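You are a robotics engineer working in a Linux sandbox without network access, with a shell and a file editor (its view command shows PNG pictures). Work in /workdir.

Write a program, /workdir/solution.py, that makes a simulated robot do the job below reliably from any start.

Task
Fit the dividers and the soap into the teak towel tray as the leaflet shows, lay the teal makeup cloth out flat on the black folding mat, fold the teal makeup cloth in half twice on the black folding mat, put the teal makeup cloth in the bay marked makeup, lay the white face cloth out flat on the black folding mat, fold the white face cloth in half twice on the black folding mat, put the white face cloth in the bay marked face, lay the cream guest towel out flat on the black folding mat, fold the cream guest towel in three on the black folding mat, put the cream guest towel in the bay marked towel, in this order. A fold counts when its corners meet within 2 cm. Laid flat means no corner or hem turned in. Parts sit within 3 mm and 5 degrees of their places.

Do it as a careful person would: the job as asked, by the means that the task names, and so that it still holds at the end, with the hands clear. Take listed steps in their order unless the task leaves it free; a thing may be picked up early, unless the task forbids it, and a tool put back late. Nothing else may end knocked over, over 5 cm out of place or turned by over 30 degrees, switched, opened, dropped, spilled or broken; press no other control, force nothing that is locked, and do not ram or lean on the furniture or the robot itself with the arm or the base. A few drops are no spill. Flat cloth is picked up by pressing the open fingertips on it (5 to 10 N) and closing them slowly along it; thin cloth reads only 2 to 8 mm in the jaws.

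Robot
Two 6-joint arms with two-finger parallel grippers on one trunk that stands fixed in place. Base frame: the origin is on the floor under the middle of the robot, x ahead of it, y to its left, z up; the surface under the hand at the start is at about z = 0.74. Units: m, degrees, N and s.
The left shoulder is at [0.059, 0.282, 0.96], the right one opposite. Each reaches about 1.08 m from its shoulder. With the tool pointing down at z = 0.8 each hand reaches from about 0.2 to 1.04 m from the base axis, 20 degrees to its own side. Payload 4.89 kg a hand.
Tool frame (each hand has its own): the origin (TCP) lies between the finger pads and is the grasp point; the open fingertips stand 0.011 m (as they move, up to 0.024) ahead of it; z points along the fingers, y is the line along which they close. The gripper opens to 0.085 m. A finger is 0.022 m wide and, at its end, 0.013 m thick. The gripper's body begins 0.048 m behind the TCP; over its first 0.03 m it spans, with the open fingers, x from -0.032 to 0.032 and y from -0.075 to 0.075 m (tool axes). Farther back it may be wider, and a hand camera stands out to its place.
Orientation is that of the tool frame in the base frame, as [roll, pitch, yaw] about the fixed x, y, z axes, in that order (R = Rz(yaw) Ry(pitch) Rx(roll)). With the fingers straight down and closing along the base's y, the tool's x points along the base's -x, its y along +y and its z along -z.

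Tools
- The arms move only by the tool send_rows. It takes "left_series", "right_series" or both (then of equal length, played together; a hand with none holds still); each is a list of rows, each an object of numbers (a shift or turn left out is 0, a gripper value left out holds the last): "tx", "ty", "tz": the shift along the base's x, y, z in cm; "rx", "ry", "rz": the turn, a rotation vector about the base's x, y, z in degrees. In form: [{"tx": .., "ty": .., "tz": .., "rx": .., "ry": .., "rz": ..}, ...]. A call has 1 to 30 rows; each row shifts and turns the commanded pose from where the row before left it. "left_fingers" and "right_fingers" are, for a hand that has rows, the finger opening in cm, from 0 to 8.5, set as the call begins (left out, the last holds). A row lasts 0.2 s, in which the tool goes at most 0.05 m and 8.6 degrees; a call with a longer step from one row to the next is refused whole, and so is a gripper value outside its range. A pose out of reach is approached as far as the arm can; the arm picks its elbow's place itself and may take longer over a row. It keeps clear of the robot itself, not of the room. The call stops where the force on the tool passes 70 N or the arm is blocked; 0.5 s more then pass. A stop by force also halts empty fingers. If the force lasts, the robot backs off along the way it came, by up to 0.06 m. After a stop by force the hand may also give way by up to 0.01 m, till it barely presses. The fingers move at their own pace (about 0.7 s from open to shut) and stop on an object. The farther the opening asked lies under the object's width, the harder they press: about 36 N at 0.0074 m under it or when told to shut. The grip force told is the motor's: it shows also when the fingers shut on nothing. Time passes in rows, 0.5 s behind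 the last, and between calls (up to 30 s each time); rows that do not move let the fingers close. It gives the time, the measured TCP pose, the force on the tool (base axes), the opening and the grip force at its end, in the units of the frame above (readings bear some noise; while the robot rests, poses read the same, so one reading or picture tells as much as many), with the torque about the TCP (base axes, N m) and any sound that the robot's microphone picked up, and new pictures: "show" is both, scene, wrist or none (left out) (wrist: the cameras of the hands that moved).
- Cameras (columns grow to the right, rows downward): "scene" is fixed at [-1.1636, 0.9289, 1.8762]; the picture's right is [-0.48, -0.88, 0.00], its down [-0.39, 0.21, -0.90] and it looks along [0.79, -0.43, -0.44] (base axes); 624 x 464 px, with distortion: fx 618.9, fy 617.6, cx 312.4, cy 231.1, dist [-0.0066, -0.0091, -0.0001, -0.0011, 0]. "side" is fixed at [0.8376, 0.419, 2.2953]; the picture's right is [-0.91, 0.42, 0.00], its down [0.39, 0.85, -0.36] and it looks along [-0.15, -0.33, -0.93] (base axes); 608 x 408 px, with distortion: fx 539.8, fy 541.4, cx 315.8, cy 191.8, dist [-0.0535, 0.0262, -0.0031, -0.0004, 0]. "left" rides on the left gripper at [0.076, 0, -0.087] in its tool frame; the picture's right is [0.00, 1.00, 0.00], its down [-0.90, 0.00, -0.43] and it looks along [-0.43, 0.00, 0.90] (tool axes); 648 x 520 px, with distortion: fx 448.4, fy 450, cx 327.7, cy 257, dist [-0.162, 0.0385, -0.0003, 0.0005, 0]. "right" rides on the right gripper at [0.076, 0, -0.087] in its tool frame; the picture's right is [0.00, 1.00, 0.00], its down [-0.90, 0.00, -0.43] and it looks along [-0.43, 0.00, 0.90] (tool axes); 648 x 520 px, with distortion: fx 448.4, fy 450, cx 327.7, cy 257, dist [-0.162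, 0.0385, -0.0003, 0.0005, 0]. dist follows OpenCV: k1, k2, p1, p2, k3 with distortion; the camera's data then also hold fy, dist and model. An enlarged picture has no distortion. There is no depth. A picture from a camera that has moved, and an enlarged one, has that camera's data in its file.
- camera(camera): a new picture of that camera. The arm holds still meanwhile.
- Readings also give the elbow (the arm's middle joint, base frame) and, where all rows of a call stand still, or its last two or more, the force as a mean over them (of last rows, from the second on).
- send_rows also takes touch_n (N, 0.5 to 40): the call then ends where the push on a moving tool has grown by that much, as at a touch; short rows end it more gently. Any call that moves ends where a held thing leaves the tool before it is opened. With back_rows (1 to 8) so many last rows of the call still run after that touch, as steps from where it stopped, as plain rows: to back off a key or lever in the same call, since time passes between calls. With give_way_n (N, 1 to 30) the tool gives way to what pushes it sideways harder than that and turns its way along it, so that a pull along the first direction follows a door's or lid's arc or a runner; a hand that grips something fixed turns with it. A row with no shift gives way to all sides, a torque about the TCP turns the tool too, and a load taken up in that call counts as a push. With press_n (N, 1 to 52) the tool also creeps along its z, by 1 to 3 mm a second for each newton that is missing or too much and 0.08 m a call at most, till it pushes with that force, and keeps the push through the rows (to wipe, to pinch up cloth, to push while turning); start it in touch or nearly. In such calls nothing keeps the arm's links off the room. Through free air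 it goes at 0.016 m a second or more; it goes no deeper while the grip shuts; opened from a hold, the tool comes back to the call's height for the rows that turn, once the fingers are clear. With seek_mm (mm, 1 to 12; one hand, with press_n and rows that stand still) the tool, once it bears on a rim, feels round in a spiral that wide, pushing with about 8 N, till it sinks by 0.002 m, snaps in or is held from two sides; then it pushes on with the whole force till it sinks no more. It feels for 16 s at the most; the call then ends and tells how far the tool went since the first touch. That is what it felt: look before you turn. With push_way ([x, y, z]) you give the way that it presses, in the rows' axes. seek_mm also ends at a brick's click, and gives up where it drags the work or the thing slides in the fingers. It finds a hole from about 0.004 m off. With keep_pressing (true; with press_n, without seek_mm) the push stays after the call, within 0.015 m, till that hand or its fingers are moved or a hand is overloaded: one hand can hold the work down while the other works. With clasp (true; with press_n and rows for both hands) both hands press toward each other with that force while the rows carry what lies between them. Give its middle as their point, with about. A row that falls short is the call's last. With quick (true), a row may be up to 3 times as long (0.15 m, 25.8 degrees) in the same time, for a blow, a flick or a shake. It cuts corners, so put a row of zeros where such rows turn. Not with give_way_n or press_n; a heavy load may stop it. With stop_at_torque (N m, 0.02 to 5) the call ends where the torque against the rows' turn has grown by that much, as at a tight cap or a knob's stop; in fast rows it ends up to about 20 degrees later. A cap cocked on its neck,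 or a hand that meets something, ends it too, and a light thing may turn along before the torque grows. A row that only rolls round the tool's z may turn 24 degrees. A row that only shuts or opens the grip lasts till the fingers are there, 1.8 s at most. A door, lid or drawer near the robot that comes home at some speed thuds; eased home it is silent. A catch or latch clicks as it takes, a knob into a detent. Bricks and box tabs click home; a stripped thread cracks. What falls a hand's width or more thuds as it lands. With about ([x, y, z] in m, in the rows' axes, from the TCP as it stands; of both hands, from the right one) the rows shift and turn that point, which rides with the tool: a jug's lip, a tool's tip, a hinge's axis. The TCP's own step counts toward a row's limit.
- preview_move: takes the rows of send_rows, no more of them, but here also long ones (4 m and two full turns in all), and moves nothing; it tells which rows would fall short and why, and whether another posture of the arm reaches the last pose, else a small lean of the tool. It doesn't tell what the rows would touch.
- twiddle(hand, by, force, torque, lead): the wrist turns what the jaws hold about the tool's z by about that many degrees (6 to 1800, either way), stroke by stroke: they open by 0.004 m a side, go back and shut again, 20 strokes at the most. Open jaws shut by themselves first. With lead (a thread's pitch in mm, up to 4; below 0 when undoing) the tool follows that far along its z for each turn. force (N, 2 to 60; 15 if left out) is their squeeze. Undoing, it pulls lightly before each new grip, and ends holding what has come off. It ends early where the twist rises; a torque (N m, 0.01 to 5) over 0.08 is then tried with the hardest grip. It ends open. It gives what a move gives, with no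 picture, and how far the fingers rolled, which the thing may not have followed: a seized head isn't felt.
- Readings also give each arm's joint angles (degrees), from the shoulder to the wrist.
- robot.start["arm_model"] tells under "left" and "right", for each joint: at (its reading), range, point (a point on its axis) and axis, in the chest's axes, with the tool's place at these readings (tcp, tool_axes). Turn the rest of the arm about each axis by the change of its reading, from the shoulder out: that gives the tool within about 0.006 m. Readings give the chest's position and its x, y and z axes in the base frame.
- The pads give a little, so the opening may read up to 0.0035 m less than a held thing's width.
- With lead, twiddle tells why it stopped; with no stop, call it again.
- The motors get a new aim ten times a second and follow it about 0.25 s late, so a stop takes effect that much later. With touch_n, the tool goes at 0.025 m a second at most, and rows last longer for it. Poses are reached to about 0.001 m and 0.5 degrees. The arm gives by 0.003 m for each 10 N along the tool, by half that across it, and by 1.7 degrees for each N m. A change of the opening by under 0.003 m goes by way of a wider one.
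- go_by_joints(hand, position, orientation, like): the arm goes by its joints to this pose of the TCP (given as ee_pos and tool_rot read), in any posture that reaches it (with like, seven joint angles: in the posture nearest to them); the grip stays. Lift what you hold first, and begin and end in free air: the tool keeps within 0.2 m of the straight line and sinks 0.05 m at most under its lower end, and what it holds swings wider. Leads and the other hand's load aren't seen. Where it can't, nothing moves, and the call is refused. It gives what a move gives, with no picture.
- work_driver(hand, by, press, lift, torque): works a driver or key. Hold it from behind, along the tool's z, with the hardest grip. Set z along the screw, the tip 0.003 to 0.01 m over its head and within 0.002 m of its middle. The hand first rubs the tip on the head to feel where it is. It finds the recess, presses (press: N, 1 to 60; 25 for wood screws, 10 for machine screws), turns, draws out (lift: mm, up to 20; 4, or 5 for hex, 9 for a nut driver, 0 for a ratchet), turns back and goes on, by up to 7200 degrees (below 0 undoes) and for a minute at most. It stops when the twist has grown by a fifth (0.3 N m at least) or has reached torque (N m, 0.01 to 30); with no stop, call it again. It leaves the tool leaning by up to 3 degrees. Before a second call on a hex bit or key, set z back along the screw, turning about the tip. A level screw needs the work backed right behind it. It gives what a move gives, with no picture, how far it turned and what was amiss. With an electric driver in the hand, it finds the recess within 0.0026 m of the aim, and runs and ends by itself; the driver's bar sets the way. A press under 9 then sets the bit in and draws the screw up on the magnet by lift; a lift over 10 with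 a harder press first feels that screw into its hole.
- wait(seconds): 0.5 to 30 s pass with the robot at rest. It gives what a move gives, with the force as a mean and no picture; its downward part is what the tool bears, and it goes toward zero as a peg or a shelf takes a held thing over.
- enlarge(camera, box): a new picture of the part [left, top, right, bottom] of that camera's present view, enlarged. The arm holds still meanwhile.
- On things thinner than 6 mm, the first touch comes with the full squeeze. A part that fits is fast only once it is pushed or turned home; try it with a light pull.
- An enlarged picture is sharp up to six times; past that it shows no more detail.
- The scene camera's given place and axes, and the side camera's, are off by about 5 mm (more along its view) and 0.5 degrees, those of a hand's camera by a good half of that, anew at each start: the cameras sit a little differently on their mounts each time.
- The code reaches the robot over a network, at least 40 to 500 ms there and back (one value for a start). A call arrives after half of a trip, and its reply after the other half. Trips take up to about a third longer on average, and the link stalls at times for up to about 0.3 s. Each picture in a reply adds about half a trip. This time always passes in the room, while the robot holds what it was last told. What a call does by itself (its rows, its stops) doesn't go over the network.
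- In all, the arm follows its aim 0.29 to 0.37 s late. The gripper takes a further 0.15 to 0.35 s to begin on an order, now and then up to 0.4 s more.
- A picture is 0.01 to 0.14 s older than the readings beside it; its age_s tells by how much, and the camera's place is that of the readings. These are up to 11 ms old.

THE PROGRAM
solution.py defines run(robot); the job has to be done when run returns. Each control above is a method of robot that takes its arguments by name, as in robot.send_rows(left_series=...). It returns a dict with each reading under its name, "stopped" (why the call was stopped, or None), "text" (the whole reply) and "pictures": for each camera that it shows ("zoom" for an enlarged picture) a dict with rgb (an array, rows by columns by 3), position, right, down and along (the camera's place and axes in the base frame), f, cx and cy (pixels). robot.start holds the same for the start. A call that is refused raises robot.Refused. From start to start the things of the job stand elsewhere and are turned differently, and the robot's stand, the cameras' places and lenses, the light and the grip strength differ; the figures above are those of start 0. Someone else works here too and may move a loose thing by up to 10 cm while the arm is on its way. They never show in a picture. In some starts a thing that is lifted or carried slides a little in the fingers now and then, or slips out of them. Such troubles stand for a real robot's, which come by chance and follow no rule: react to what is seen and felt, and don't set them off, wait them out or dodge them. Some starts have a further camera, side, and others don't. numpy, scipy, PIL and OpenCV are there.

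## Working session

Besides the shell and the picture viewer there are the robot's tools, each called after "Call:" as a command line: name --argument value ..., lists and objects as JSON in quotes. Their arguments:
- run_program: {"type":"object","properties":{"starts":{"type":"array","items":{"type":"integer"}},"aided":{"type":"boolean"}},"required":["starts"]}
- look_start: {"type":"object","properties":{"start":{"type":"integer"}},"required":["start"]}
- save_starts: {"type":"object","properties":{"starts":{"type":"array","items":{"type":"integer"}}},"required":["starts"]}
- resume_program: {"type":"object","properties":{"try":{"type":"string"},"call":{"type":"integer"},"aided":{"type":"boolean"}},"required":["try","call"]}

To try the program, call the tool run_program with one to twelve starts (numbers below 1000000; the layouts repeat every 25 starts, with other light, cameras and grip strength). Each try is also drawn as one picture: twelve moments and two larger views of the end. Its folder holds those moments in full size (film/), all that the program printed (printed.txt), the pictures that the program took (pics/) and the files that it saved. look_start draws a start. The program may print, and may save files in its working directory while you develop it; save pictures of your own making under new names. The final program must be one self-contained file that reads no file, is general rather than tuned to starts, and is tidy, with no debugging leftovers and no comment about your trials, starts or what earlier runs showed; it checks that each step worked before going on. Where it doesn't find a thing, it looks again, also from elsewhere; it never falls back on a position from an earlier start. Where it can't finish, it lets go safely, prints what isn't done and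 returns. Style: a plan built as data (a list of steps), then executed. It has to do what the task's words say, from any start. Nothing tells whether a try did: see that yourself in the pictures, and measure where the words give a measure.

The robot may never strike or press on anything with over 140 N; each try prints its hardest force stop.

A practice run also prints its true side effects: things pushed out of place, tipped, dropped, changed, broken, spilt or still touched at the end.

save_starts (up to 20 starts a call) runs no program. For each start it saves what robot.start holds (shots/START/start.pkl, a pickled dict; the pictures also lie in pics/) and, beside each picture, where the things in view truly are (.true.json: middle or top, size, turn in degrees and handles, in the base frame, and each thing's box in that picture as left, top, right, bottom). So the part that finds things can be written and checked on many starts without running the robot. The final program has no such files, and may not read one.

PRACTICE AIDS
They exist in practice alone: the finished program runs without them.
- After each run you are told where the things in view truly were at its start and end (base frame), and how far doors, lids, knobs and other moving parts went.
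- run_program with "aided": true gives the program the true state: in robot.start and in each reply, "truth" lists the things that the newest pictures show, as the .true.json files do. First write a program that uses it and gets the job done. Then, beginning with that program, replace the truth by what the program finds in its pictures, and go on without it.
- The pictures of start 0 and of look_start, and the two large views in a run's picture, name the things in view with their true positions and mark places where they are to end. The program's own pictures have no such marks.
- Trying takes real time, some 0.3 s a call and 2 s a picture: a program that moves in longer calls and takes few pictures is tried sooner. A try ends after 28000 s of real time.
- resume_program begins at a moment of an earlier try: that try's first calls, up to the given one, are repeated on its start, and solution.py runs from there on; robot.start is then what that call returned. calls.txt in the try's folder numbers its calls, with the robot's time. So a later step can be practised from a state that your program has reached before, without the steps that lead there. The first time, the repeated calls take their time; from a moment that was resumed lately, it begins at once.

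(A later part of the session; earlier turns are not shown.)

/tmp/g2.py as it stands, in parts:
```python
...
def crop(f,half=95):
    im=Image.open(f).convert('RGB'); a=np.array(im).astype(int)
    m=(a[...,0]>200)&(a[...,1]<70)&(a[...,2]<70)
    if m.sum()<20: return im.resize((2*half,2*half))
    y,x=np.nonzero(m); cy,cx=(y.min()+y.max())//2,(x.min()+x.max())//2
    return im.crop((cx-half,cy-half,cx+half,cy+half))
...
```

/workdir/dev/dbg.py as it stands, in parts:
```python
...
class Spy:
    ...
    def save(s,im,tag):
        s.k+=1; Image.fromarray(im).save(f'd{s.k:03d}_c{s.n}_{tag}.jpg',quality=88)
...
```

View /workdir/v/a.png

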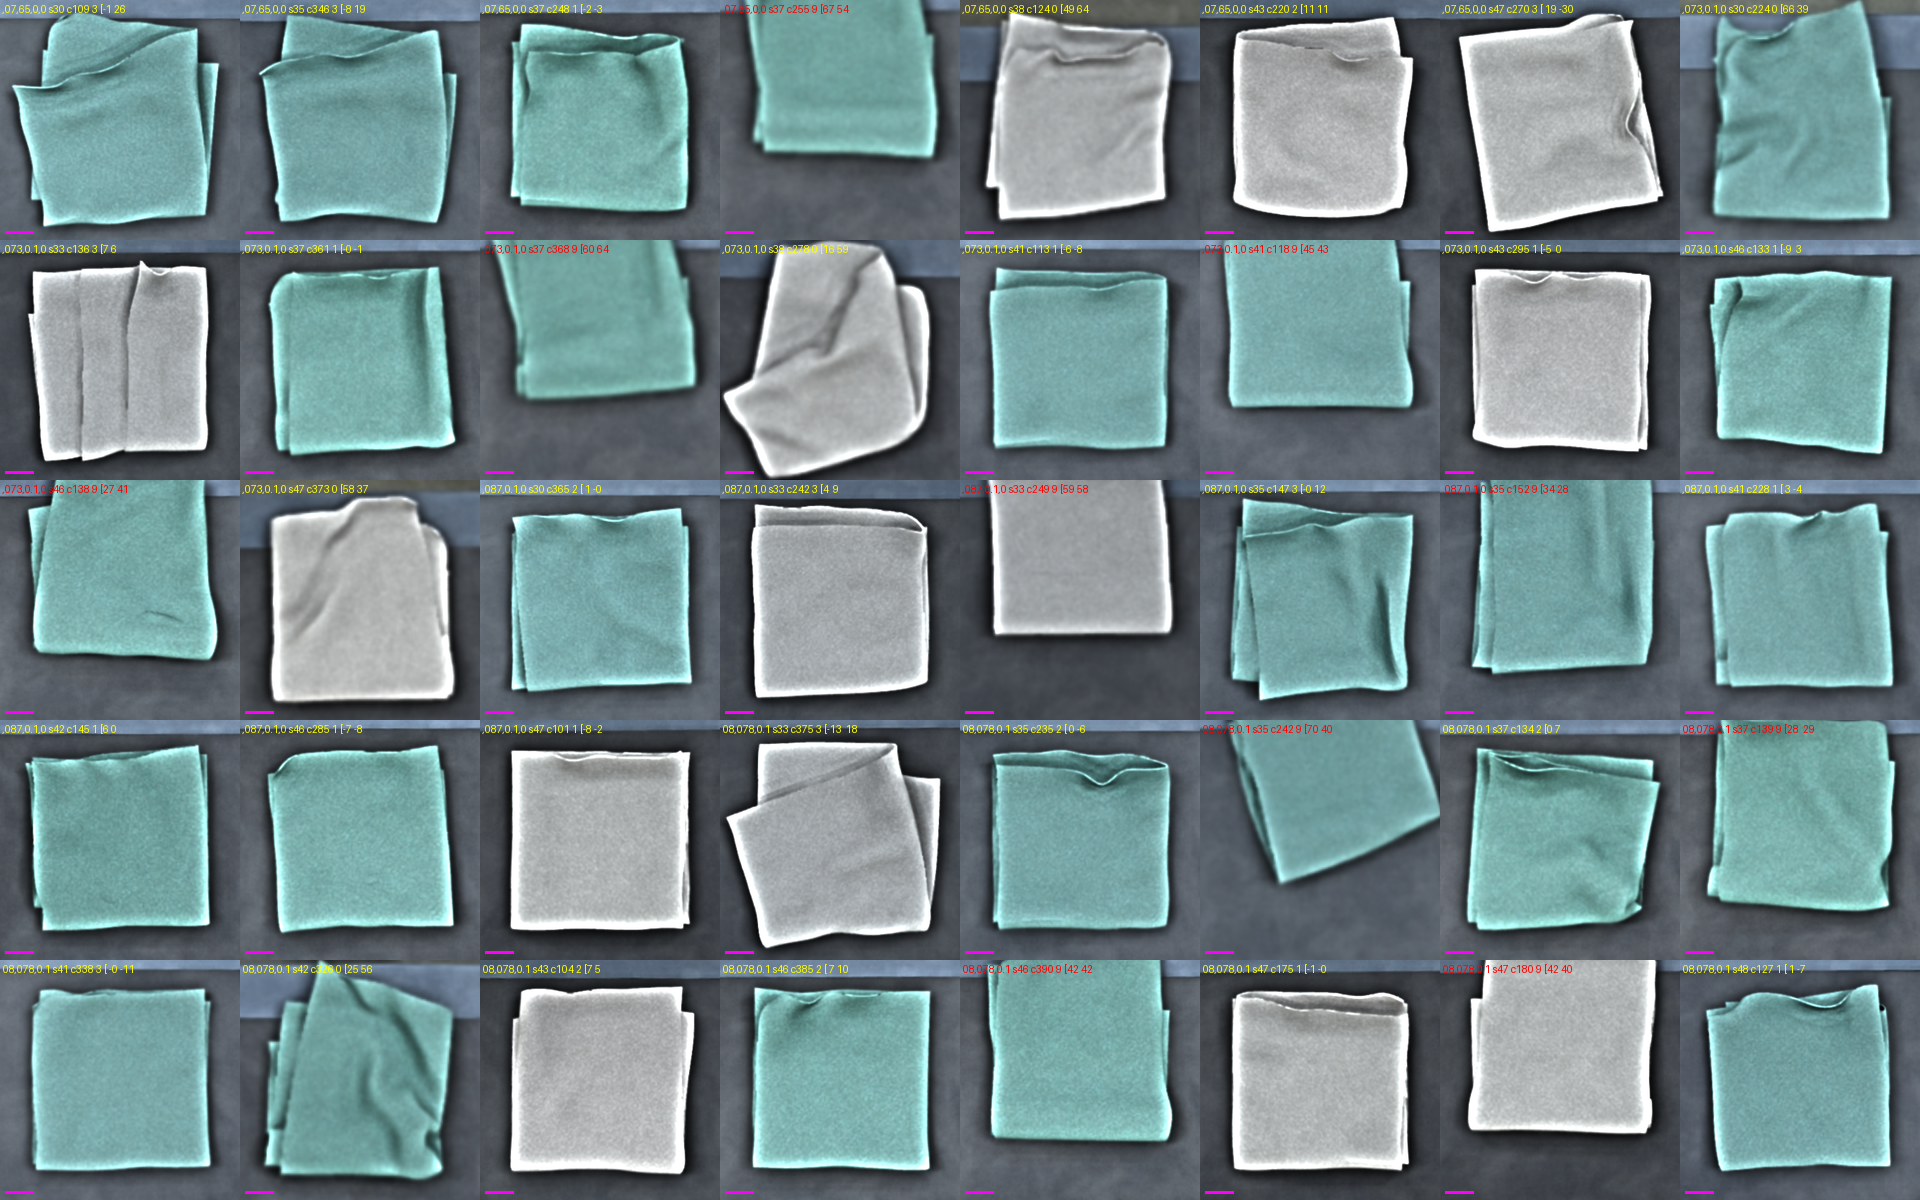

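```bash
cd /workdir; sed -n 55,93p runs/025_start45/log.txt | cut -c1-250; echo; grep -n "STATE\|pinched" runs/025_start48/log.txt | cut -c1-120 | sed -n 14,40p; ls runs/025_start45/*.jpg | head -20; ls runs/025_start48/*.jpg | sed -n 10,30p; cat /tmp/h5.py
```

```text
39 t=78.8 (2) 2  L [0.7511,0.059,0.8636] [-180,0,88] F[-0.3,-0.3,0.2] w0.0501 g0.0 R [0.7479,-0.0661,0.865] [-180,0,-92] F[0.5,-0.8,-0.2] w0.0505 g0.1 
40 t=82.2 (2) 12 {'right_fingers': 8.5} L [0.4456,0.3999,1.0447] [180,0,120] F[0.0,-0.3,0.3] w0.0501 g0.1 R [0.675,-0.036,1.1397] [178,-11,-180] F[0.6,-0.4,-0.2] w0.0851 g0.1 
41 camera {'camera': 'right'}
# STATE part 0.516 [124.28  191.049 221.954 175.433] [259.117 235.061] [27.976 40.082 18.385 23.153] [ 6.3    0.349 15.066 13.754] [61.546 27.834] [137.225 167.785 104.7   162.732]
# plan False True
# spread [ 0.584 -0.049] [ 0.717 -0.087] 0.138 None 162 {'right': 0, 'left': -180} [ 0.999 -0.035] [1, 1, 1, 1, 1, 1]
42 t=89.5 (3) 21 {'left_fingers': 3.4, 'right_fingers': 3.4} L [0.5977,-0.041,0.8285] [178,10,162] F[0.4,0.1,0.2] w0.0339 g0.1 R [0.7083,-0.0785,0.8277] [-178,10,-18] F[0.2,-0.3,-0.5] w0.034 g0.0 
43 t=90.9 (1) 3  L [0.5968,-0.0416,0.7741] [178,10,162] F[0.0,0.0,0.2] w0.0339 g0.0 R [0.709,-0.0772,0.7738] [-178,10,-18] F[-1.1,-0.5,0.3] w0.034 g0.1 
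44 t=92.6 (2) 4 {'press_n': 5.5} L [0.598,-0.0415,0.7682] [179,10,162] F[-4.3,2.4,5.8] w0.0339 g0.4 R [0.7087,-0.0771,0.7695] [-178,10,-18] F[-0.3,0.1,-0.2] w0.034 g0.0 
45 t=95.3 (5) 4 {'left_fingers': 0, 'right_fingers': 0, 'press_n': 5.5} L [0.5986,-0.0412,0.7695] [178,10,162] F[1.8,3.5,6.9] w0.0026 g21.6 R [0.7085,-0.0769,0.7697] [-178,10,-17] F[-2.4,-1.3,6.0] w0.0 g17.9 
# closed [('left', 0.0026, 21.6), ('right', 0.0, 17.9)]
46 t=97.1 (3) 1 {'right_fingers': 0.32} R [0.7082,-0.0768,0.7721] [-178,10,-17] F[-0.3,-0.2,0.4] w0.0044 g0.0 
47 t=98.8 (3) 1 {'right_fingers': 0} R [0.7082,-0.0768,0.7722] [-178,10,-17] F[0.5,0.7,-0.7] w0.0002 g18.3 
# pinched 0.034 [('left', 0.0026, 22.0, 10), ('right', 0.0002, 18.3, 10)]
48 t=100.2 (2) 3 {'right_fingers': 4.4} R [0.7101,-0.0724,0.7938] [-178,10,-18] F[0.1,0.7,0.0] w0.0445 g0.1 
49 t=101.5 (2) 2  R [0.711,-0.0747,0.7734] [-178,10,-18] F[0.6,0.2,0.4] w0.0445 g0.1 
50 t=103.2 (3) 4 {'press_n': 5.5} R [0.7101,-0.0731,0.7669] [-179,10,-18] F[-0.7,-0.6,7.3] w0.0447 g1.2 
51 t=105.9 (5) 4 {'right_fingers': 0, 'press_n': 5.5} R [0.7106,-0.0726,0.7693] [-178,10,-18] F[-0.5,0.9,4.7] w0.002 g21.7 
# closed [('right', 0.002, 21.7)]
# pinched 0.044000000000000004 [('right', 0.002, 21.7, 10)]
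52 t=110.4 (9) 18  L [0.443,0.0601,1.0923] [-180,2,88] F[0.9,0.0,1.3] w0.0026 g21.7 R [0.4387,-0.0489,1.0924] [180,4,-92] F[-0.7,0.0,-0.8] w0.002 g21.8 
53 t=114.0 (8) 14  L [0.751,0.0516,0.7953] [-180,2,88] F[-0.5,-0.4,-0.7] w0.0026 g21.9 R [0.7474,-0.0588,0.7955] [-180,4,-92] F[0.0,0.4,0.1] w0.002 g21.8 
54 t=116.0 (3) 1 {'left_fingers': 5.0, 'right_fingers': 5.0} L [0.7506,0.0517,0.7954] [-180,2,88] F[-0.9,0.9,-0.3] w0.0504 g0.0 R [0.7473,-0.0591,0.7953] [-180,4,-92] F[-0.8,0.2,0.3] w0.0503 g0.1 
55 t=117.2 (1) 2  L [0.7523,0.0499,0.8645] [-180,2,88] F[1.4,0.4,-0.5] w0.0504 g0.1 R [0.7483,-0.0597,0.8654] [180,4,-92] F[0.1,-0.8,-0.1] w0.0503 g0.0 
56 t=120.7 (2) 12 {'right_fingers': 8.5} L [0.4456,0.4009,1.0459] [180,0,120] F[-0.1,-0.5,0.0] w0.0504 g0.1 R [0.6736,-0.0349,1.1379] [178,-11,-180] F[0.5,-0.1,0.3] w0.085 g0.0 
57 camera {'camera': 'right'}
# STATE part 0.598 [249.727 145.621 224.382 169.501] [289.935 278.242] [ 2.031  5.749 11.005 12.652] [7.135 0.95  8.787 2.528] [22.477  9.855] [ 91.402 105.562 118.488 141.498]
# plan False True
# spread [0.791 0.07 ] [0.546 0.065] 0.245 0.25 1 {'right': 0, 'left': -180} [1. 0.] [1, 1, 1, 1, 1, 1]
58 t=126.8 (2) 18 {'left_fingers': 3.4, 'right_fingers': 3.4} L [0.7672,0.0571,0.8271] [179,2,1] F[0.6,0.0,-0.6] w0.0344 g0.1 R [0.57,0.0527,0.8269] [-178,2,-179] F[0.1,0.1,0.1] w0.0336 g0.1 
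59 t=128.2 (1) 3  L [0.7683,0.0558,0.7714] [178,2,1] F[0.3,0.3,-0.3] w0.0344 g0.0 R [0.5694,0.0527,0.7724] [-179,2,-179] F[0.1,1.4,0.2] w0.0336 g0.2 
60 t=129.9 (2) 4 {'press_n': 5.5} L [0.7684,0.056,0.7671] [178,2,1] F[0.2,0.6,6.0] w0.0344 g0.4 R [0.569,0.053,0.7672] [-178,2,-179] F[-1.1,-0.4,9.2] w0.0345 g0.8 
61 t=132.2 (5) 4 {'left_fingers': 0, 'right_fingers': 0, 'press_n': 5.5} L [0.7683,0.0548,0.7689] [178,2,1] F[-1.7,-2.5,6.2] w0.0021 g21.2 R [0.5703,0.0524,0.7686] [-178,2,-179] F[1.4,-2.5,5.6] w0.0024 g21.7 
# closed [('left', 0.0021, 21.2), ('right', 0.0024, 21.7)]
# pinched 0.034 [('left', 0.0021, 21.2, 2), ('right', 0.0024, 21.7, 2)]
62 t=133.7 (4) 19  L [0.7677,0.017,0.8547] [179,2,1] F[0.2,0.2,-1.4] w0.0 g17.5 R [0.5745,0.0137,0.8573] [-180,4,-179] F[1.4,1.2,-0.3] w0.0019 g21.8 stopped in row 4 (left hand): the held thing left the tool; the commanded pose is now the measured on
# P    stopped in row 4 (left hand): the held thing left the tool; the commanded pose is now the measured one
63 t=136.0 (4) 5  L [0.7401,-0.0188,0.8085] [180,0,1] F[0.8,-0.4,-0.1] w0.0 g18.2 R [0.5523,-0.0192,0.8076] [180,5,-179] F[11.5,5.2,-1.4] w0.0019 g22.6 
64 t=139.1 (4) 1 {'left_fingers': 1.5, 'right_fingers': 1.69} L [0.7399,-0.0188,0.8085] [180,0,1] F[0.6,-0.1,0.3] w0.0149 g0.0 R [0.5566,-0.018,0.8088] [179,6,-179] F[-0.1,0.3,-0.2] w0.0173 g0.0 

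136:# pinched 0.042 [('left', 0.0022, 38.9, 0), ('right', 0.0023, 39.0, 2)]
161:# pinched 0.052 [('right', 0.0041, 24.5, 2)]
187:# STATE None 0.244 [122.943 128.89  119.052 121.9  ] [174.175 174.24 ] [1.838 7.509 1.087 1.994] [1.467 7.277 8.114 
195:# pinched 0.034 [('left', 0.0016, 38.5, 13), ('right', 0.0035, 38.8, 13)]
202:# STATE part 0.245 [114.079 124.428 148.576 113.843] [179.289 173.504] [5.52  1.805 8.707 0.792] [12.264  1.808 17.2
210:# pinched 0.034 [('left', 0.0021, 38.7, 10), ('right', 0.0023, 38.6, 13)]
217:# STATE part 0.296 [104.105 181.401 141.476 148.113] [234.226 170.061] [ 6.585 25.128  8.825  2.83 ] [16.833  4.988 
225:# pinched 0.034 [('left', 0.0023, 38.9, 10), ('right', 0.0024, 38.4, 13)]
232:# STATE part 0.297 [175.662 155.957 189.15   64.711] [196.997 217.489] [46.796 22.022 14.466 14.449] [ 2.365 32.719 
241:# pinched 0.05 [('left', 0.0024, 38.9, 0)]
248:# STATE drag 0.433 [185.162 282.481  83.044 194.998] [219.566 311.841] [ 1.253 23.253  0.409 39.542] [17.035  6.77  
256:# pinched 0.034 [('left', 0.004, 38.2, 4), ('right', 0.0023, 38.9, 4)]
263:# STATE part 0.481 [180.838 173.101 200.113 128.497] [226.51  255.503] [28.318 17.421 40.746 15.465] [ 4.835  6.574 
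271:# pinched 0.034 [('left', 0.0025, 39.0, 10), ('right', 0.0025, 38.9, 10)]
278:# STATE part 0.738 [250.453 184.119 204.293 225.342] [307.022 301.786] [12.611  7.868  2.267  5.178] [18.025 13.011 
286:# pinched 0.034 [('left', 0.0024, 39.3, 3), ('right', 0.0026, 38.6, 4)]
297:# STATE whole 0.884 [232.874 242.977 240.913 221.199] [333.371 329.492] [ 6.145  8.568  6.248 14.146] [ 2.747  5.317
305:# pinched 0.034 [('left', 0.0061, 38.8, 1), ('right', 0.0024, 38.6, 2)]
runs/025_start45/d001_c20_heap.jpg
runs/025_start45/d002_c22_heap.jpg
runs/025_start45/d003_c31_drag.jpg
runs/025_start45/d004_c41_part.jpg
runs/025_start45/d005_c57_part.jpg
runs/025_start45/d006_c68_fail.jpg
runs/025_start45/d007_c78_fail.jpg
runs/025_start45/d008_c89_fail.jpg
runs/025_start45/d009_c102_fail.jpg
runs/025_start45/d010_c113_fail.jpg
runs/025_start45/d011_c124_fail.jpg
runs/025_start45/d012_c135_fail.jpg
runs/025_start45/d013_c148_fail.jpg
runs/025_start45/d014_c161_fail.jpg
runs/025_start48/d010_c105_fold1.jpg
runs/025_start48/d011_c120_fold2.jpg
runs/025_start48/d012_c127_slid.jpg
runs/025_start48/d013_c129_slid.jpg
runs/025_start48/d014_c131_inspect.jpg
runs/025_start48/d015_c133_heap.jpg
runs/025_start48/d016_c143_part.jpg
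runs/025_start48/d017_c153_part.jpg
runs/025_start48/d018_c163_part.jpg
runs/025_start48/d019_c175_drag.jpg
runs/025_start48/d020_c185_part.jpg
runs/025_start48/d021_c195_part.jpg
runs/025_start48/d022_c208_whole.jpg
runs/025_start48/d023_c219_whole.jpg
runs/025_start48/d024_c221_whole.jpg
runs/025_start48/d025_c223_whole.jpg
runs/025_start48/d026_c225_whole.jpg
runs/025_start48/d027_c227_whole.jpg
runs/025_start48/d028_c229_whole.jpg
runs/025_start48/d029_c231_whole.jpg
runs/025_start48/d030_c233_whole.jpg
import re
for d in ['022_start0','023_start15','024_start43','024_start48']:
    L=open(f'/workdir/runs/{d}/log.txt').read().split('\n')
    P=[i for i,l in enumerate(L) if l.startswith('# pinched')]
    bad=[any(('left the tool' in x or 'passed its limit' in x) for x in L[i:i+4]) for i in P]
    k=len(P)-1
    while k>1 and (bad[k-1] or (bad[k-2] and bad[k-3])): k-=1
    cl=[l for l in L[:P[k]] if l.startswith('# CLOTH')][-1]
    print('==',d,cl,k,len(P),''.join('x' if b else '.' for b in bad[-24:]))
    for l in L[P[k]-6:P[k]+2]:
        if not l.startswith('# closed'): print(re.sub(r'np.float64|_fingers|stops so far.*? N','',l)[:205])
```

```bash
cd /workdir; sed -n 298,314p runs/025_start48/log.txt | cut -c1-250; python /tmp/h5.py | cut -c1-220; python - <<'E'
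from PIL import Image
import glob
fs=sorted(glob.glob('/workdir/runs/025_start45/d*.jpg'))[2:14]
W=Image.new('RGB',(480*4,320*3))
for i,f in enumerate(fs): W.paste(Image.open(f).resize((480,320)),(i%4*480,i//4*320))
W.save('/workdir/v/a.png')
E
```

```text
# plan False True
# spread [0.723 0.088] [0.48  0.112] 0.244 0.25 173 {'right': 0, 'left': -180} [-1. -0.] [1, 1, 1, 1, 1, 1]
209 t=573.0 (3) 22 {'left_fingers': 3.4, 'right_fingers': 3.4} L [0.5039,0.0971,0.8256] [-178,0,173] F[0.3,0.0,0.5] w0.0342 g0.0 R [0.6985,0.0798,0.8258] [179,0,-7] F[0.1,0.1,0.3] w0.0346 g0.2 
210 t=574.5 (2) 3  L [0.5035,0.1018,0.7714] [-178,0,173] F[1.2,-0.4,0.2] w0.0342 g0.1 R [0.6981,0.075,0.7727] [178,0,-7] F[0.2,-0.1,-0.2] w0.0346 g0.2 
211 t=576.4 (3) 4 {'press_n': 5.5} L [0.5034,0.1019,0.7668] [-178,0,173] F[-0.9,0.5,6.9] w0.0345 g0.8 R [0.6981,0.0753,0.7666] [178,0,-7] F[-1.3,-0.8,7.8] w0.0346 g0.7 
212 t=578.8 (5) 4 {'left_fingers': 0, 'right_fingers': 0, 'press_n': 5.5} L [0.5035,0.1008,0.7686] [-178,0,173] F[1.2,-2.1,5.4] w0.0061 g38.8 R [0.6988,0.0737,0.7682] [178,0,-7] F[-0.6,-2.7,3.6] w0.0024 g38.6 
# closed [('left', 0.0061, 38.8), ('right', 0.0024, 38.6)]
# pinched 0.034 [('left', 0.0061, 38.8, 1), ('right', 0.0024, 38.6, 2)]
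213 t=583.6 (12) 19  L [0.781,0.0675,1.0257] [180,0,90] F[0.1,-0.1,-1.1] w0.0061 g38.7 R [0.7795,-0.1254,1.0247] [-180,0,-90] F[1.5,0.4,-0.1] w0.0024 g39.0 
214 t=587.2 (10) 13  L [0.5099,0.0661,0.7758] [-180,0,90] F[-0.2,-0.6,0.7] w0.0061 g39.2 R [0.512,-0.1267,0.7773] [180,0,-90] F[0.6,-0.7,0.0] w0.0024 g38.7 
215 t=589.4 (3) 1 {'left_fingers': 5.0, 'right_fingers': 5.0} L [0.5098,0.0659,0.7759] [-180,0,90] F[0.2,-0.1,0.5] w0.0504 g0.1 R [0.5119,-0.1266,0.777] [180,0,-90] F[-0.4,0.2,-0.5] w0.0504 g0.0 
216 t=591.8 (3) 7  L [0.445,0.0677,0.7708] [180,0,90] F[-0.2,0.5,0.4] w0.0504 g0.0 R [0.4426,-0.1271,0.7716] [180,0,-90] F[0.6,0.7,-0.7] w0.0504 g0.1 
217 t=593.2 (2) 2  L [0.4445,0.0666,0.8411] [180,0,90] F[0.3,-0.1,0.0] w0.0504 g0.2 R [0.446,-0.127,0.8393] [180,0,-90] F[-1.1,0.2,-0.7] w0.0504 g0.0 
218 t=596.7 (5) 12 {'right_fingers': 8.5} L [0.4003,0.3491,1.0419] [180,0,120] F[-0.8,-0.1,0.0] w0.0504 g0.1 R [0.6476,-0.0703,1.138] [-180,-15,-180] F[0.1,-0.3,-0.5] w0.0852 g0.1 
219 camera {'camera': 'right'}
220 t=600.8 (5) 11 {'left_fingers': 8.5} L [0.6956,0.2671,1.24] [-179,-11,-180] F[0.6,0.1,-0.5] w0.0851 g0.1 R [0.399,-0.4887,1.0426] [180,0,-120] F[0.6,-0.6,0.1] w0.0852 g0.2 
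221 camera {'camera': 'left'}
== 022_start0 # CLOTH teal makeup cloth 27 55 xxxxxxxxx.xxxxxx.xxxxxxx
# spread [ 0.729 -0.152] [0.729 0.093] 0.246 0.25 90 {'right': 0, 'left': -180} [-1. -0.] [1, 1, 1, 1, 1, 1]
447 t=957.5 (2) 12 {'left': 3.4, 'right': 3.4} L [0.7183,0.0678,0.8265] [-178,0,90] F[0.2,-1.0,-0.1] w0.0342 g0.2 R [0.7154,-0.1257,0.8281] [179,0,-90] F[0.5,-0.6,-0.3] w0.034 g0.1 
448 t=958.8 (2) 3  L [0.7186,0.0688,0.7727] [-178,0,90] F[0.1,0.7,-0.6] w0.0342 g0.1 R [0.7155,-0.1244,0.7714] [178,0,-90] F[0.6,0.3,0.0] w0.034 g0.2 
449 t=960.3 (3) 4 {'press_n': 7} L [0.7181,0.0682,0.7667] [-178,0,90] F[-0.3,-0.2,9.1] w0.0349 g1.5 R [0.7161,-0.1245,0.7666] [178,0,-90] F[3.4,1.4,9.8] w0.0349 g2.7 
450 t=962.7 (6) 4 {'left': 0, 'right': 0, 'press_n': 7} L [0.7171,0.0676,0.772] [-178,0,90] F[-3.9,-1.8,8.1] w0.0022 g35.1 R [0.7139,-0.1238,0.7684] [178,0,-90] F[-4.7,1.5,6.1] w0.0025 g35.8 
# pinched 0.034 [('left', 0.0022, 35.1, 2), ('right', 0.0025, 35.8, 2)]
451 t=964.1 (3) 12  L [0.6736,0.0666,0.8657] [-180,0,90] F[0.5,-0.1,-1.6] w0.0 g29.3 R [0.6714,-0.115,0.863] [179,2,-90] F[0.7,0.3,-1.5] w0.0011 g35.9 stopped in row 5 (left hand): the held thing left the 
== 023_start15 # CLOTH teal makeup cloth 12 24 ............xxx.xx.xx.xx
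# spread [ 0.727 -0.213] [0.748 0.033] 0.247 0.25 85 {'right': 0, 'left': -180} [-1. -0.] [1, 1, 1, 1, 1, 1]
217 t=455.0 (2) 11 {'left': 3.4, 'right': 3.4} L [0.731,0.0106,0.828] [-178,0,86] F[0.8,0.0,0.8] w0.0339 g0.2 R [0.7158,-0.187,0.8275] [178,0,-94] F[-0.3,0.3,-1.0] w0.0336 g0.1 
218 t=456.4 (1) 3  L [0.7341,0.0108,0.7712] [-178,0,85] F[0.7,1.4,0.2] w0.0339 g0.0 R [0.7169,-0.1893,0.7712] [178,0,-94] F[-0.6,-1.0,-0.4] w0.0336 g0.2 
219 t=458.0 (3) 4 {'press_n': 7} L [0.7344,0.0107,0.7666] [-178,0,85] F[-0.4,0.6,8.7] w0.0344 g2.4 R [0.7173,-0.1892,0.7668] [178,0,-94] F[-3.2,-0.3,8.5] w0.034 g1.7 
220 t=460.2 (6) 4 {'left': 0, 'right': 0, 'press_n': 7} L [0.7332,0.0101,0.7684] [-178,0,85] F[-4.4,-0.4,6.7] w0.002 g44.2 R [0.7172,-0.1892,0.7684] [178,0,-94] F[-0.3,2.6,8.3] w0.0018 g43.6 
# pinched 0.034 [('left', 0.002, 44.2, 1), ('right', 0.0018, 43.6, 2)]
221 t=461.6 (4) 13  L [0.691,0.0077,0.8592] [-179,1,86] F[4.1,-0.4,-5.5] w0.0021 g43.7 R [0.6747,-0.1843,0.8631] [180,0,-95] F[4.7,-2.2,-5.7] w0.0 g34.5 stopped in row 5 (right hand): the held thing left t
== 024_start43 # CLOTH teal makeup cloth 28 38 ..............xxxxxxxxxx
# spread [ 0.627 -0.02 ] [ 0.746 -0.022] 0.119 None 180 {'right': 0, 'left': -180} [0.998 0.057] [1, 1, 1, 1, 1, 1]
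561 t=1268.1 (5) 19 {'left': 3.4, 'right': 3.4} L [0.6363,-0.0104,0.8286] [178,10,180] F[0.4,0.2,0.0] w0.034 g0.1 R [0.7368,-0.0108,0.8292] [-179,16,0] F[0.1,0.1,-0.4] w0.0347 g0.0 
562 t=1269.7 (2) 3  L [0.6366,-0.0103,0.7733] [179,10,180] F[-0.7,0.9,-0.3] w0.034 g0.1 R [0.7382,-0.0107,0.775] [-178,16,0] F[0.1,-1.4,-0.4] w0.0347 g0.1 
563 t=1271.4 (4) 4 {'press_n': 7} L [0.6378,-0.0107,0.7687] [178,10,180] F[-3.1,-0.3,8.8] w0.0343 g0.6 R [0.7366,-0.0107,0.7687] [-178,16,0] F[-0.1,-0.7,8.1] w0.0348 g0.7 
564 t=1273.9 (8) 4 {'left': 0, 'right': 0, 'press_n': 7} L [0.6382,-0.0105,0.77] [179,10,-180] F[0.9,0.1,7.4] w0.002 g41.9 R [0.7367,-0.0102,0.7703] [-178,16,0] F[0.6,1.2,8.1] w0.0044 g41.4 
# pinched 0.034 [('left', 0.002, 41.9, 10), ('right', 0.0044, 41.4, 16)]
565 t=1275.6 (6) 20  L [0.6473,0.0407,0.8613] [-175,15,-179] F[1.5,0.1,-1.6] w0.0 g30.7 R [0.7353,0.0384,0.8777] [-180,10,0] F[1.1,0.3,-3.3] w0.0 g33.7 stopped in row 5 (right hand): the held thing left th
== 024_start48 # CLOTH teal makeup cloth 1 5 .xxxx
108 t=230.2 (2) 3  L [0.5824,-0.034,0.7724] [-180,0,-137] F[0.5,1.0,-0.2] w0.0505 g0.1 
109 t=232.0 (4) 4 {'press_n': 7} L [0.5829,-0.0342,0.7663] [180,0,-137] F[-1.3,1.2,8.6] w0.0512 g1.5 
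110 t=238.6 (15) 4 {'left': 0, 'press_n': 7} L [0.5819,-0.0333,0.7699] [180,0,-137] F[-3.2,2.7,7.7] w0.0028 g9.6 
111 t=240.7 (4) 1 {'left': 0.33} L [0.5816,-0.0333,0.7726] [-180,0,-137] F[0.8,0.2,-1.0] w0.0037 g1.4 
112 t=242.3 (3) 1 {'left': 0} L [0.5817,-0.0333,0.7727] [-180,0,-137] F[-0.2,-0.1,0.7] w0.0024 g38.6 
# pinched 0.05 [('left', 0.0024, 38.6, 0)]
113 t=244.2 (5) 19  L [0.5583,-0.0362,0.9425] [-179,0,-137] F[0.3,0.1,0.6] w0.0003 g31.6 stopped in row 6 (left hand): the held thing left the tool; the commanded pose is now the measured one
```

View /workdir/v/a.png

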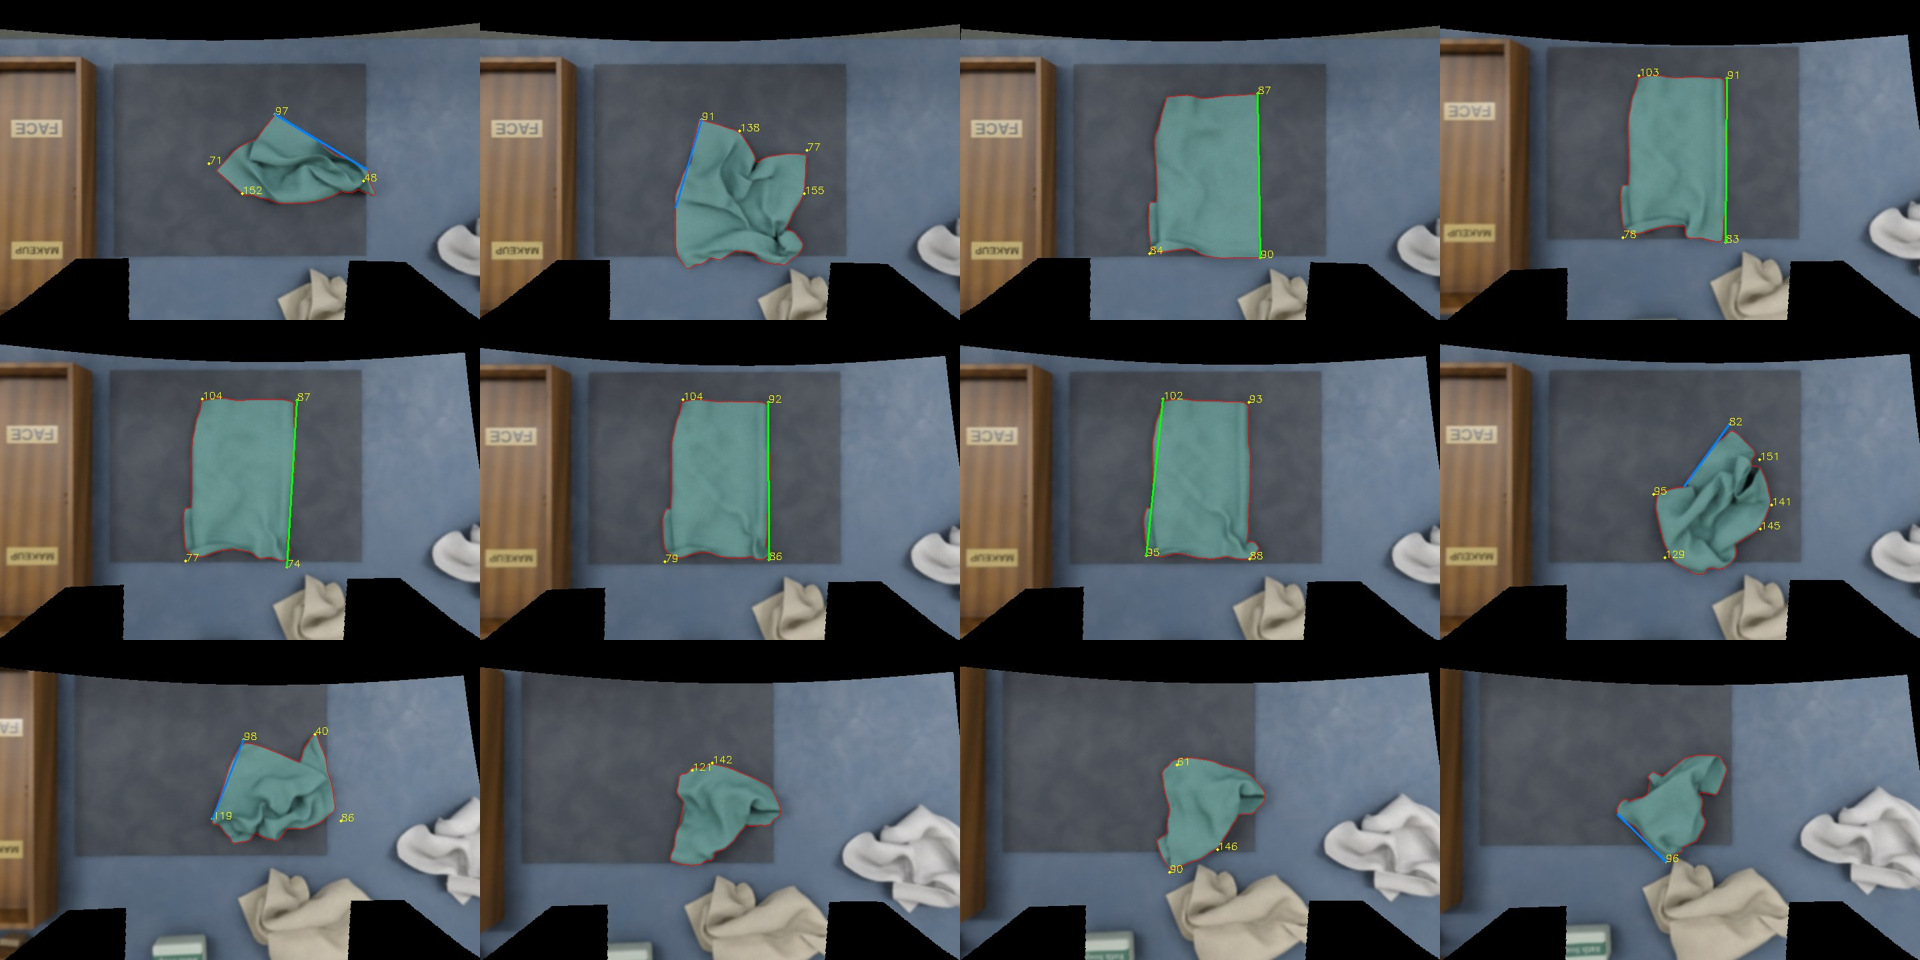

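```bash
cd /workdir; cat > /tmp/i4.py <<'E'
import sys,glob,re,numpy as np,collections
for run in sys.argv[1:]:
    C=collections.Counter(); M=collections.defaultdict(list); seqs=[]
    for d in sorted(glob.glob(f'/workdir/runs/{run}_*')):
        L=open(d+'/log.txt').read().split('\n'); seen=set(); t=0; seq=None
        for l in L:
            m=re.match(r'\d+ t=([\d.]+)',l)
            if m: t=float(m[1])
            if l.startswith('# CLOTH'): cur=l.split()[2]; first=cur not in seen; seen.add(cur); t0=t; seq=[]
            if l.startswith('# STATE') and seq is not None: w=l.split(); seq.append(w[2][0]+str(int(100*float(w[3]))))
            if l.startswith('# pinched'):
                o=round(float(l.split()[2]),3)
                for w in re.findall(r"', (-?[\d.]+(?:e-\d+)?),",l): C[o,'n']+=1; C[o,'empty']+=float(w)<0.0013
            if l.startswith('# P') and 'left the tool' in l: C['slip']+=1
            m=re.search(r'done:.*\((\d+) moves',l)
            if m: M[first].append((int(m[1]),t-t0)); seqs.append((first,cur[0],' '.join(seq)))
    print(run,{o:(C[o,'empty'],C[o,'n']) for o in (0.034,0.042,0.044,0.05,0.052)},C['slip'])
    for k,v in M.items(): print('  first' if k else '  redo',len(v),np.mean(v,0),np.median(v,0))
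    if run==sys.argv[-1]:
        for s in sorted(seqs): print(*s)
E
python /tmp/i4.py 024 025
```

```text
024 {0.034: (23, 614), 0.042: (0, 108), 0.044: (1, 63), 0.05: (1, 45), 0.052: (0, 48)} 16
  first 21 [  6.76190476 183.58095238] [  6.  173.9]
  redo 34 [  8.08823529 203.86764706] [  7.   177.35]
025 {0.034: (16, 386), 0.042: (0, 60), 0.044: (0, 22), 0.05: (0, 21), 0.052: (0, 30)} 10
  first 11 [  5.27272727 152.43636364] [  6.  164.1]
  redo 19 [  5.84210526 172.95789474] [  6.  169.3]
False t N24 p34 p45 w84 w92 w95
False t N25 p21 p27 p28 p40 p70 p90 w92 w93 w92 w91 w93 w92 w95
False t N25 p34 p54 w86 w95
False t N26 p23 p52 w95 w91 w94 w91 w93 w96 w96
False t N27 p27 p34 d27 w57 p65 w82 w93 w95
False t N27 p33 p54 w83 w95
False t N27 p34 p58 w87 w96 w97 w96
False t N27 p69 w94 w94
False t N28 p25 p24 p43 p63 w92 w94
False t N28 p26 p32 p54 w87 w94 w92 w94
False t N30 p28 p33 p54 w94 w97
False w N25 p28 d35 p53 w91 w87 w95
False w N25 p30 p72 w95
False w N25 p45 w51 p95 w95
False w N26 p32 p63 w95
False w N26 p39 p38 p42 p44 p42 p62 p71 w90 w94 w96
False w N27 p32 p42 w47 w44 w46 w95
False w N27 p33 p58 w96
False w N28 p60 p74 w81 w76 w80 w95
True t N21 d22 d29 p57 p61 w93 w91 w95
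True t N26 d25 s28 d31 p64 w91 w96
True t N27 d31 s47 p84 w84 w94 w96
True t N28 d40 p68 p90 w93 w95 w96
True t N28 d42 p50 w93 w94 w96
True t N29 d32 p44 p61 p68 w78 w88 w95
True t N31 d47 p60 w96
True w N30 d40 p71 w70 w93 w96
True w N32 d41 s60 w95 w86 w96 w96
True w N34 d46 p61 w92 w97
True w N39 d50 w74 w96
```

```bash
cd /workdir; grep -n "brush_out(hold" dev/old_p5*.txt; python - <<'E'
from PIL import Image,ImageDraw
import glob,re
rows=[]
for d in sorted(glob.glob('/workdir/runs/025_*')):
    cam=0
    for l in open(d+'/log.txt'):
        w=l.split()
        if len(w)>1 and w[1]=='camera': cam=w[0]
        if l.startswith('# STATE whole') and 0.88<float(w[3])<0.945:
            f=glob.glob(f'{d}/d*_c{cam}_*.jpg')
            if f: rows.append((f[0],d[-2:]+' '+cam+' '+w[3]))
print(len(rows)); rows=rows[:35]
W=Image.new('RGB',(280*7,280*5))
for i,(f,t) in enumerate(rows):
    im=Image.open(f).crop((180,60,540,420)).resize((280,280)); ImageDraw.Draw(im).text((3,3),t,fill=(255,255,0)); W.paste(im,(i%7*280,i//7*280))
W.save('/workdir/v/a.png')
E
```

```text
dev/old_p5c.txt:285:            self.brush_out(hold.forward, 0.004)
dev/old_p5g.txt:416:            self.brush_out(hold.forward, 0.0075)
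dev/old_p5h.txt:434:            self.brush_out(hold.forward, 0.0075)
dev/old_p5i.txt:445:            self.brush_out(hold.forward)
31
```

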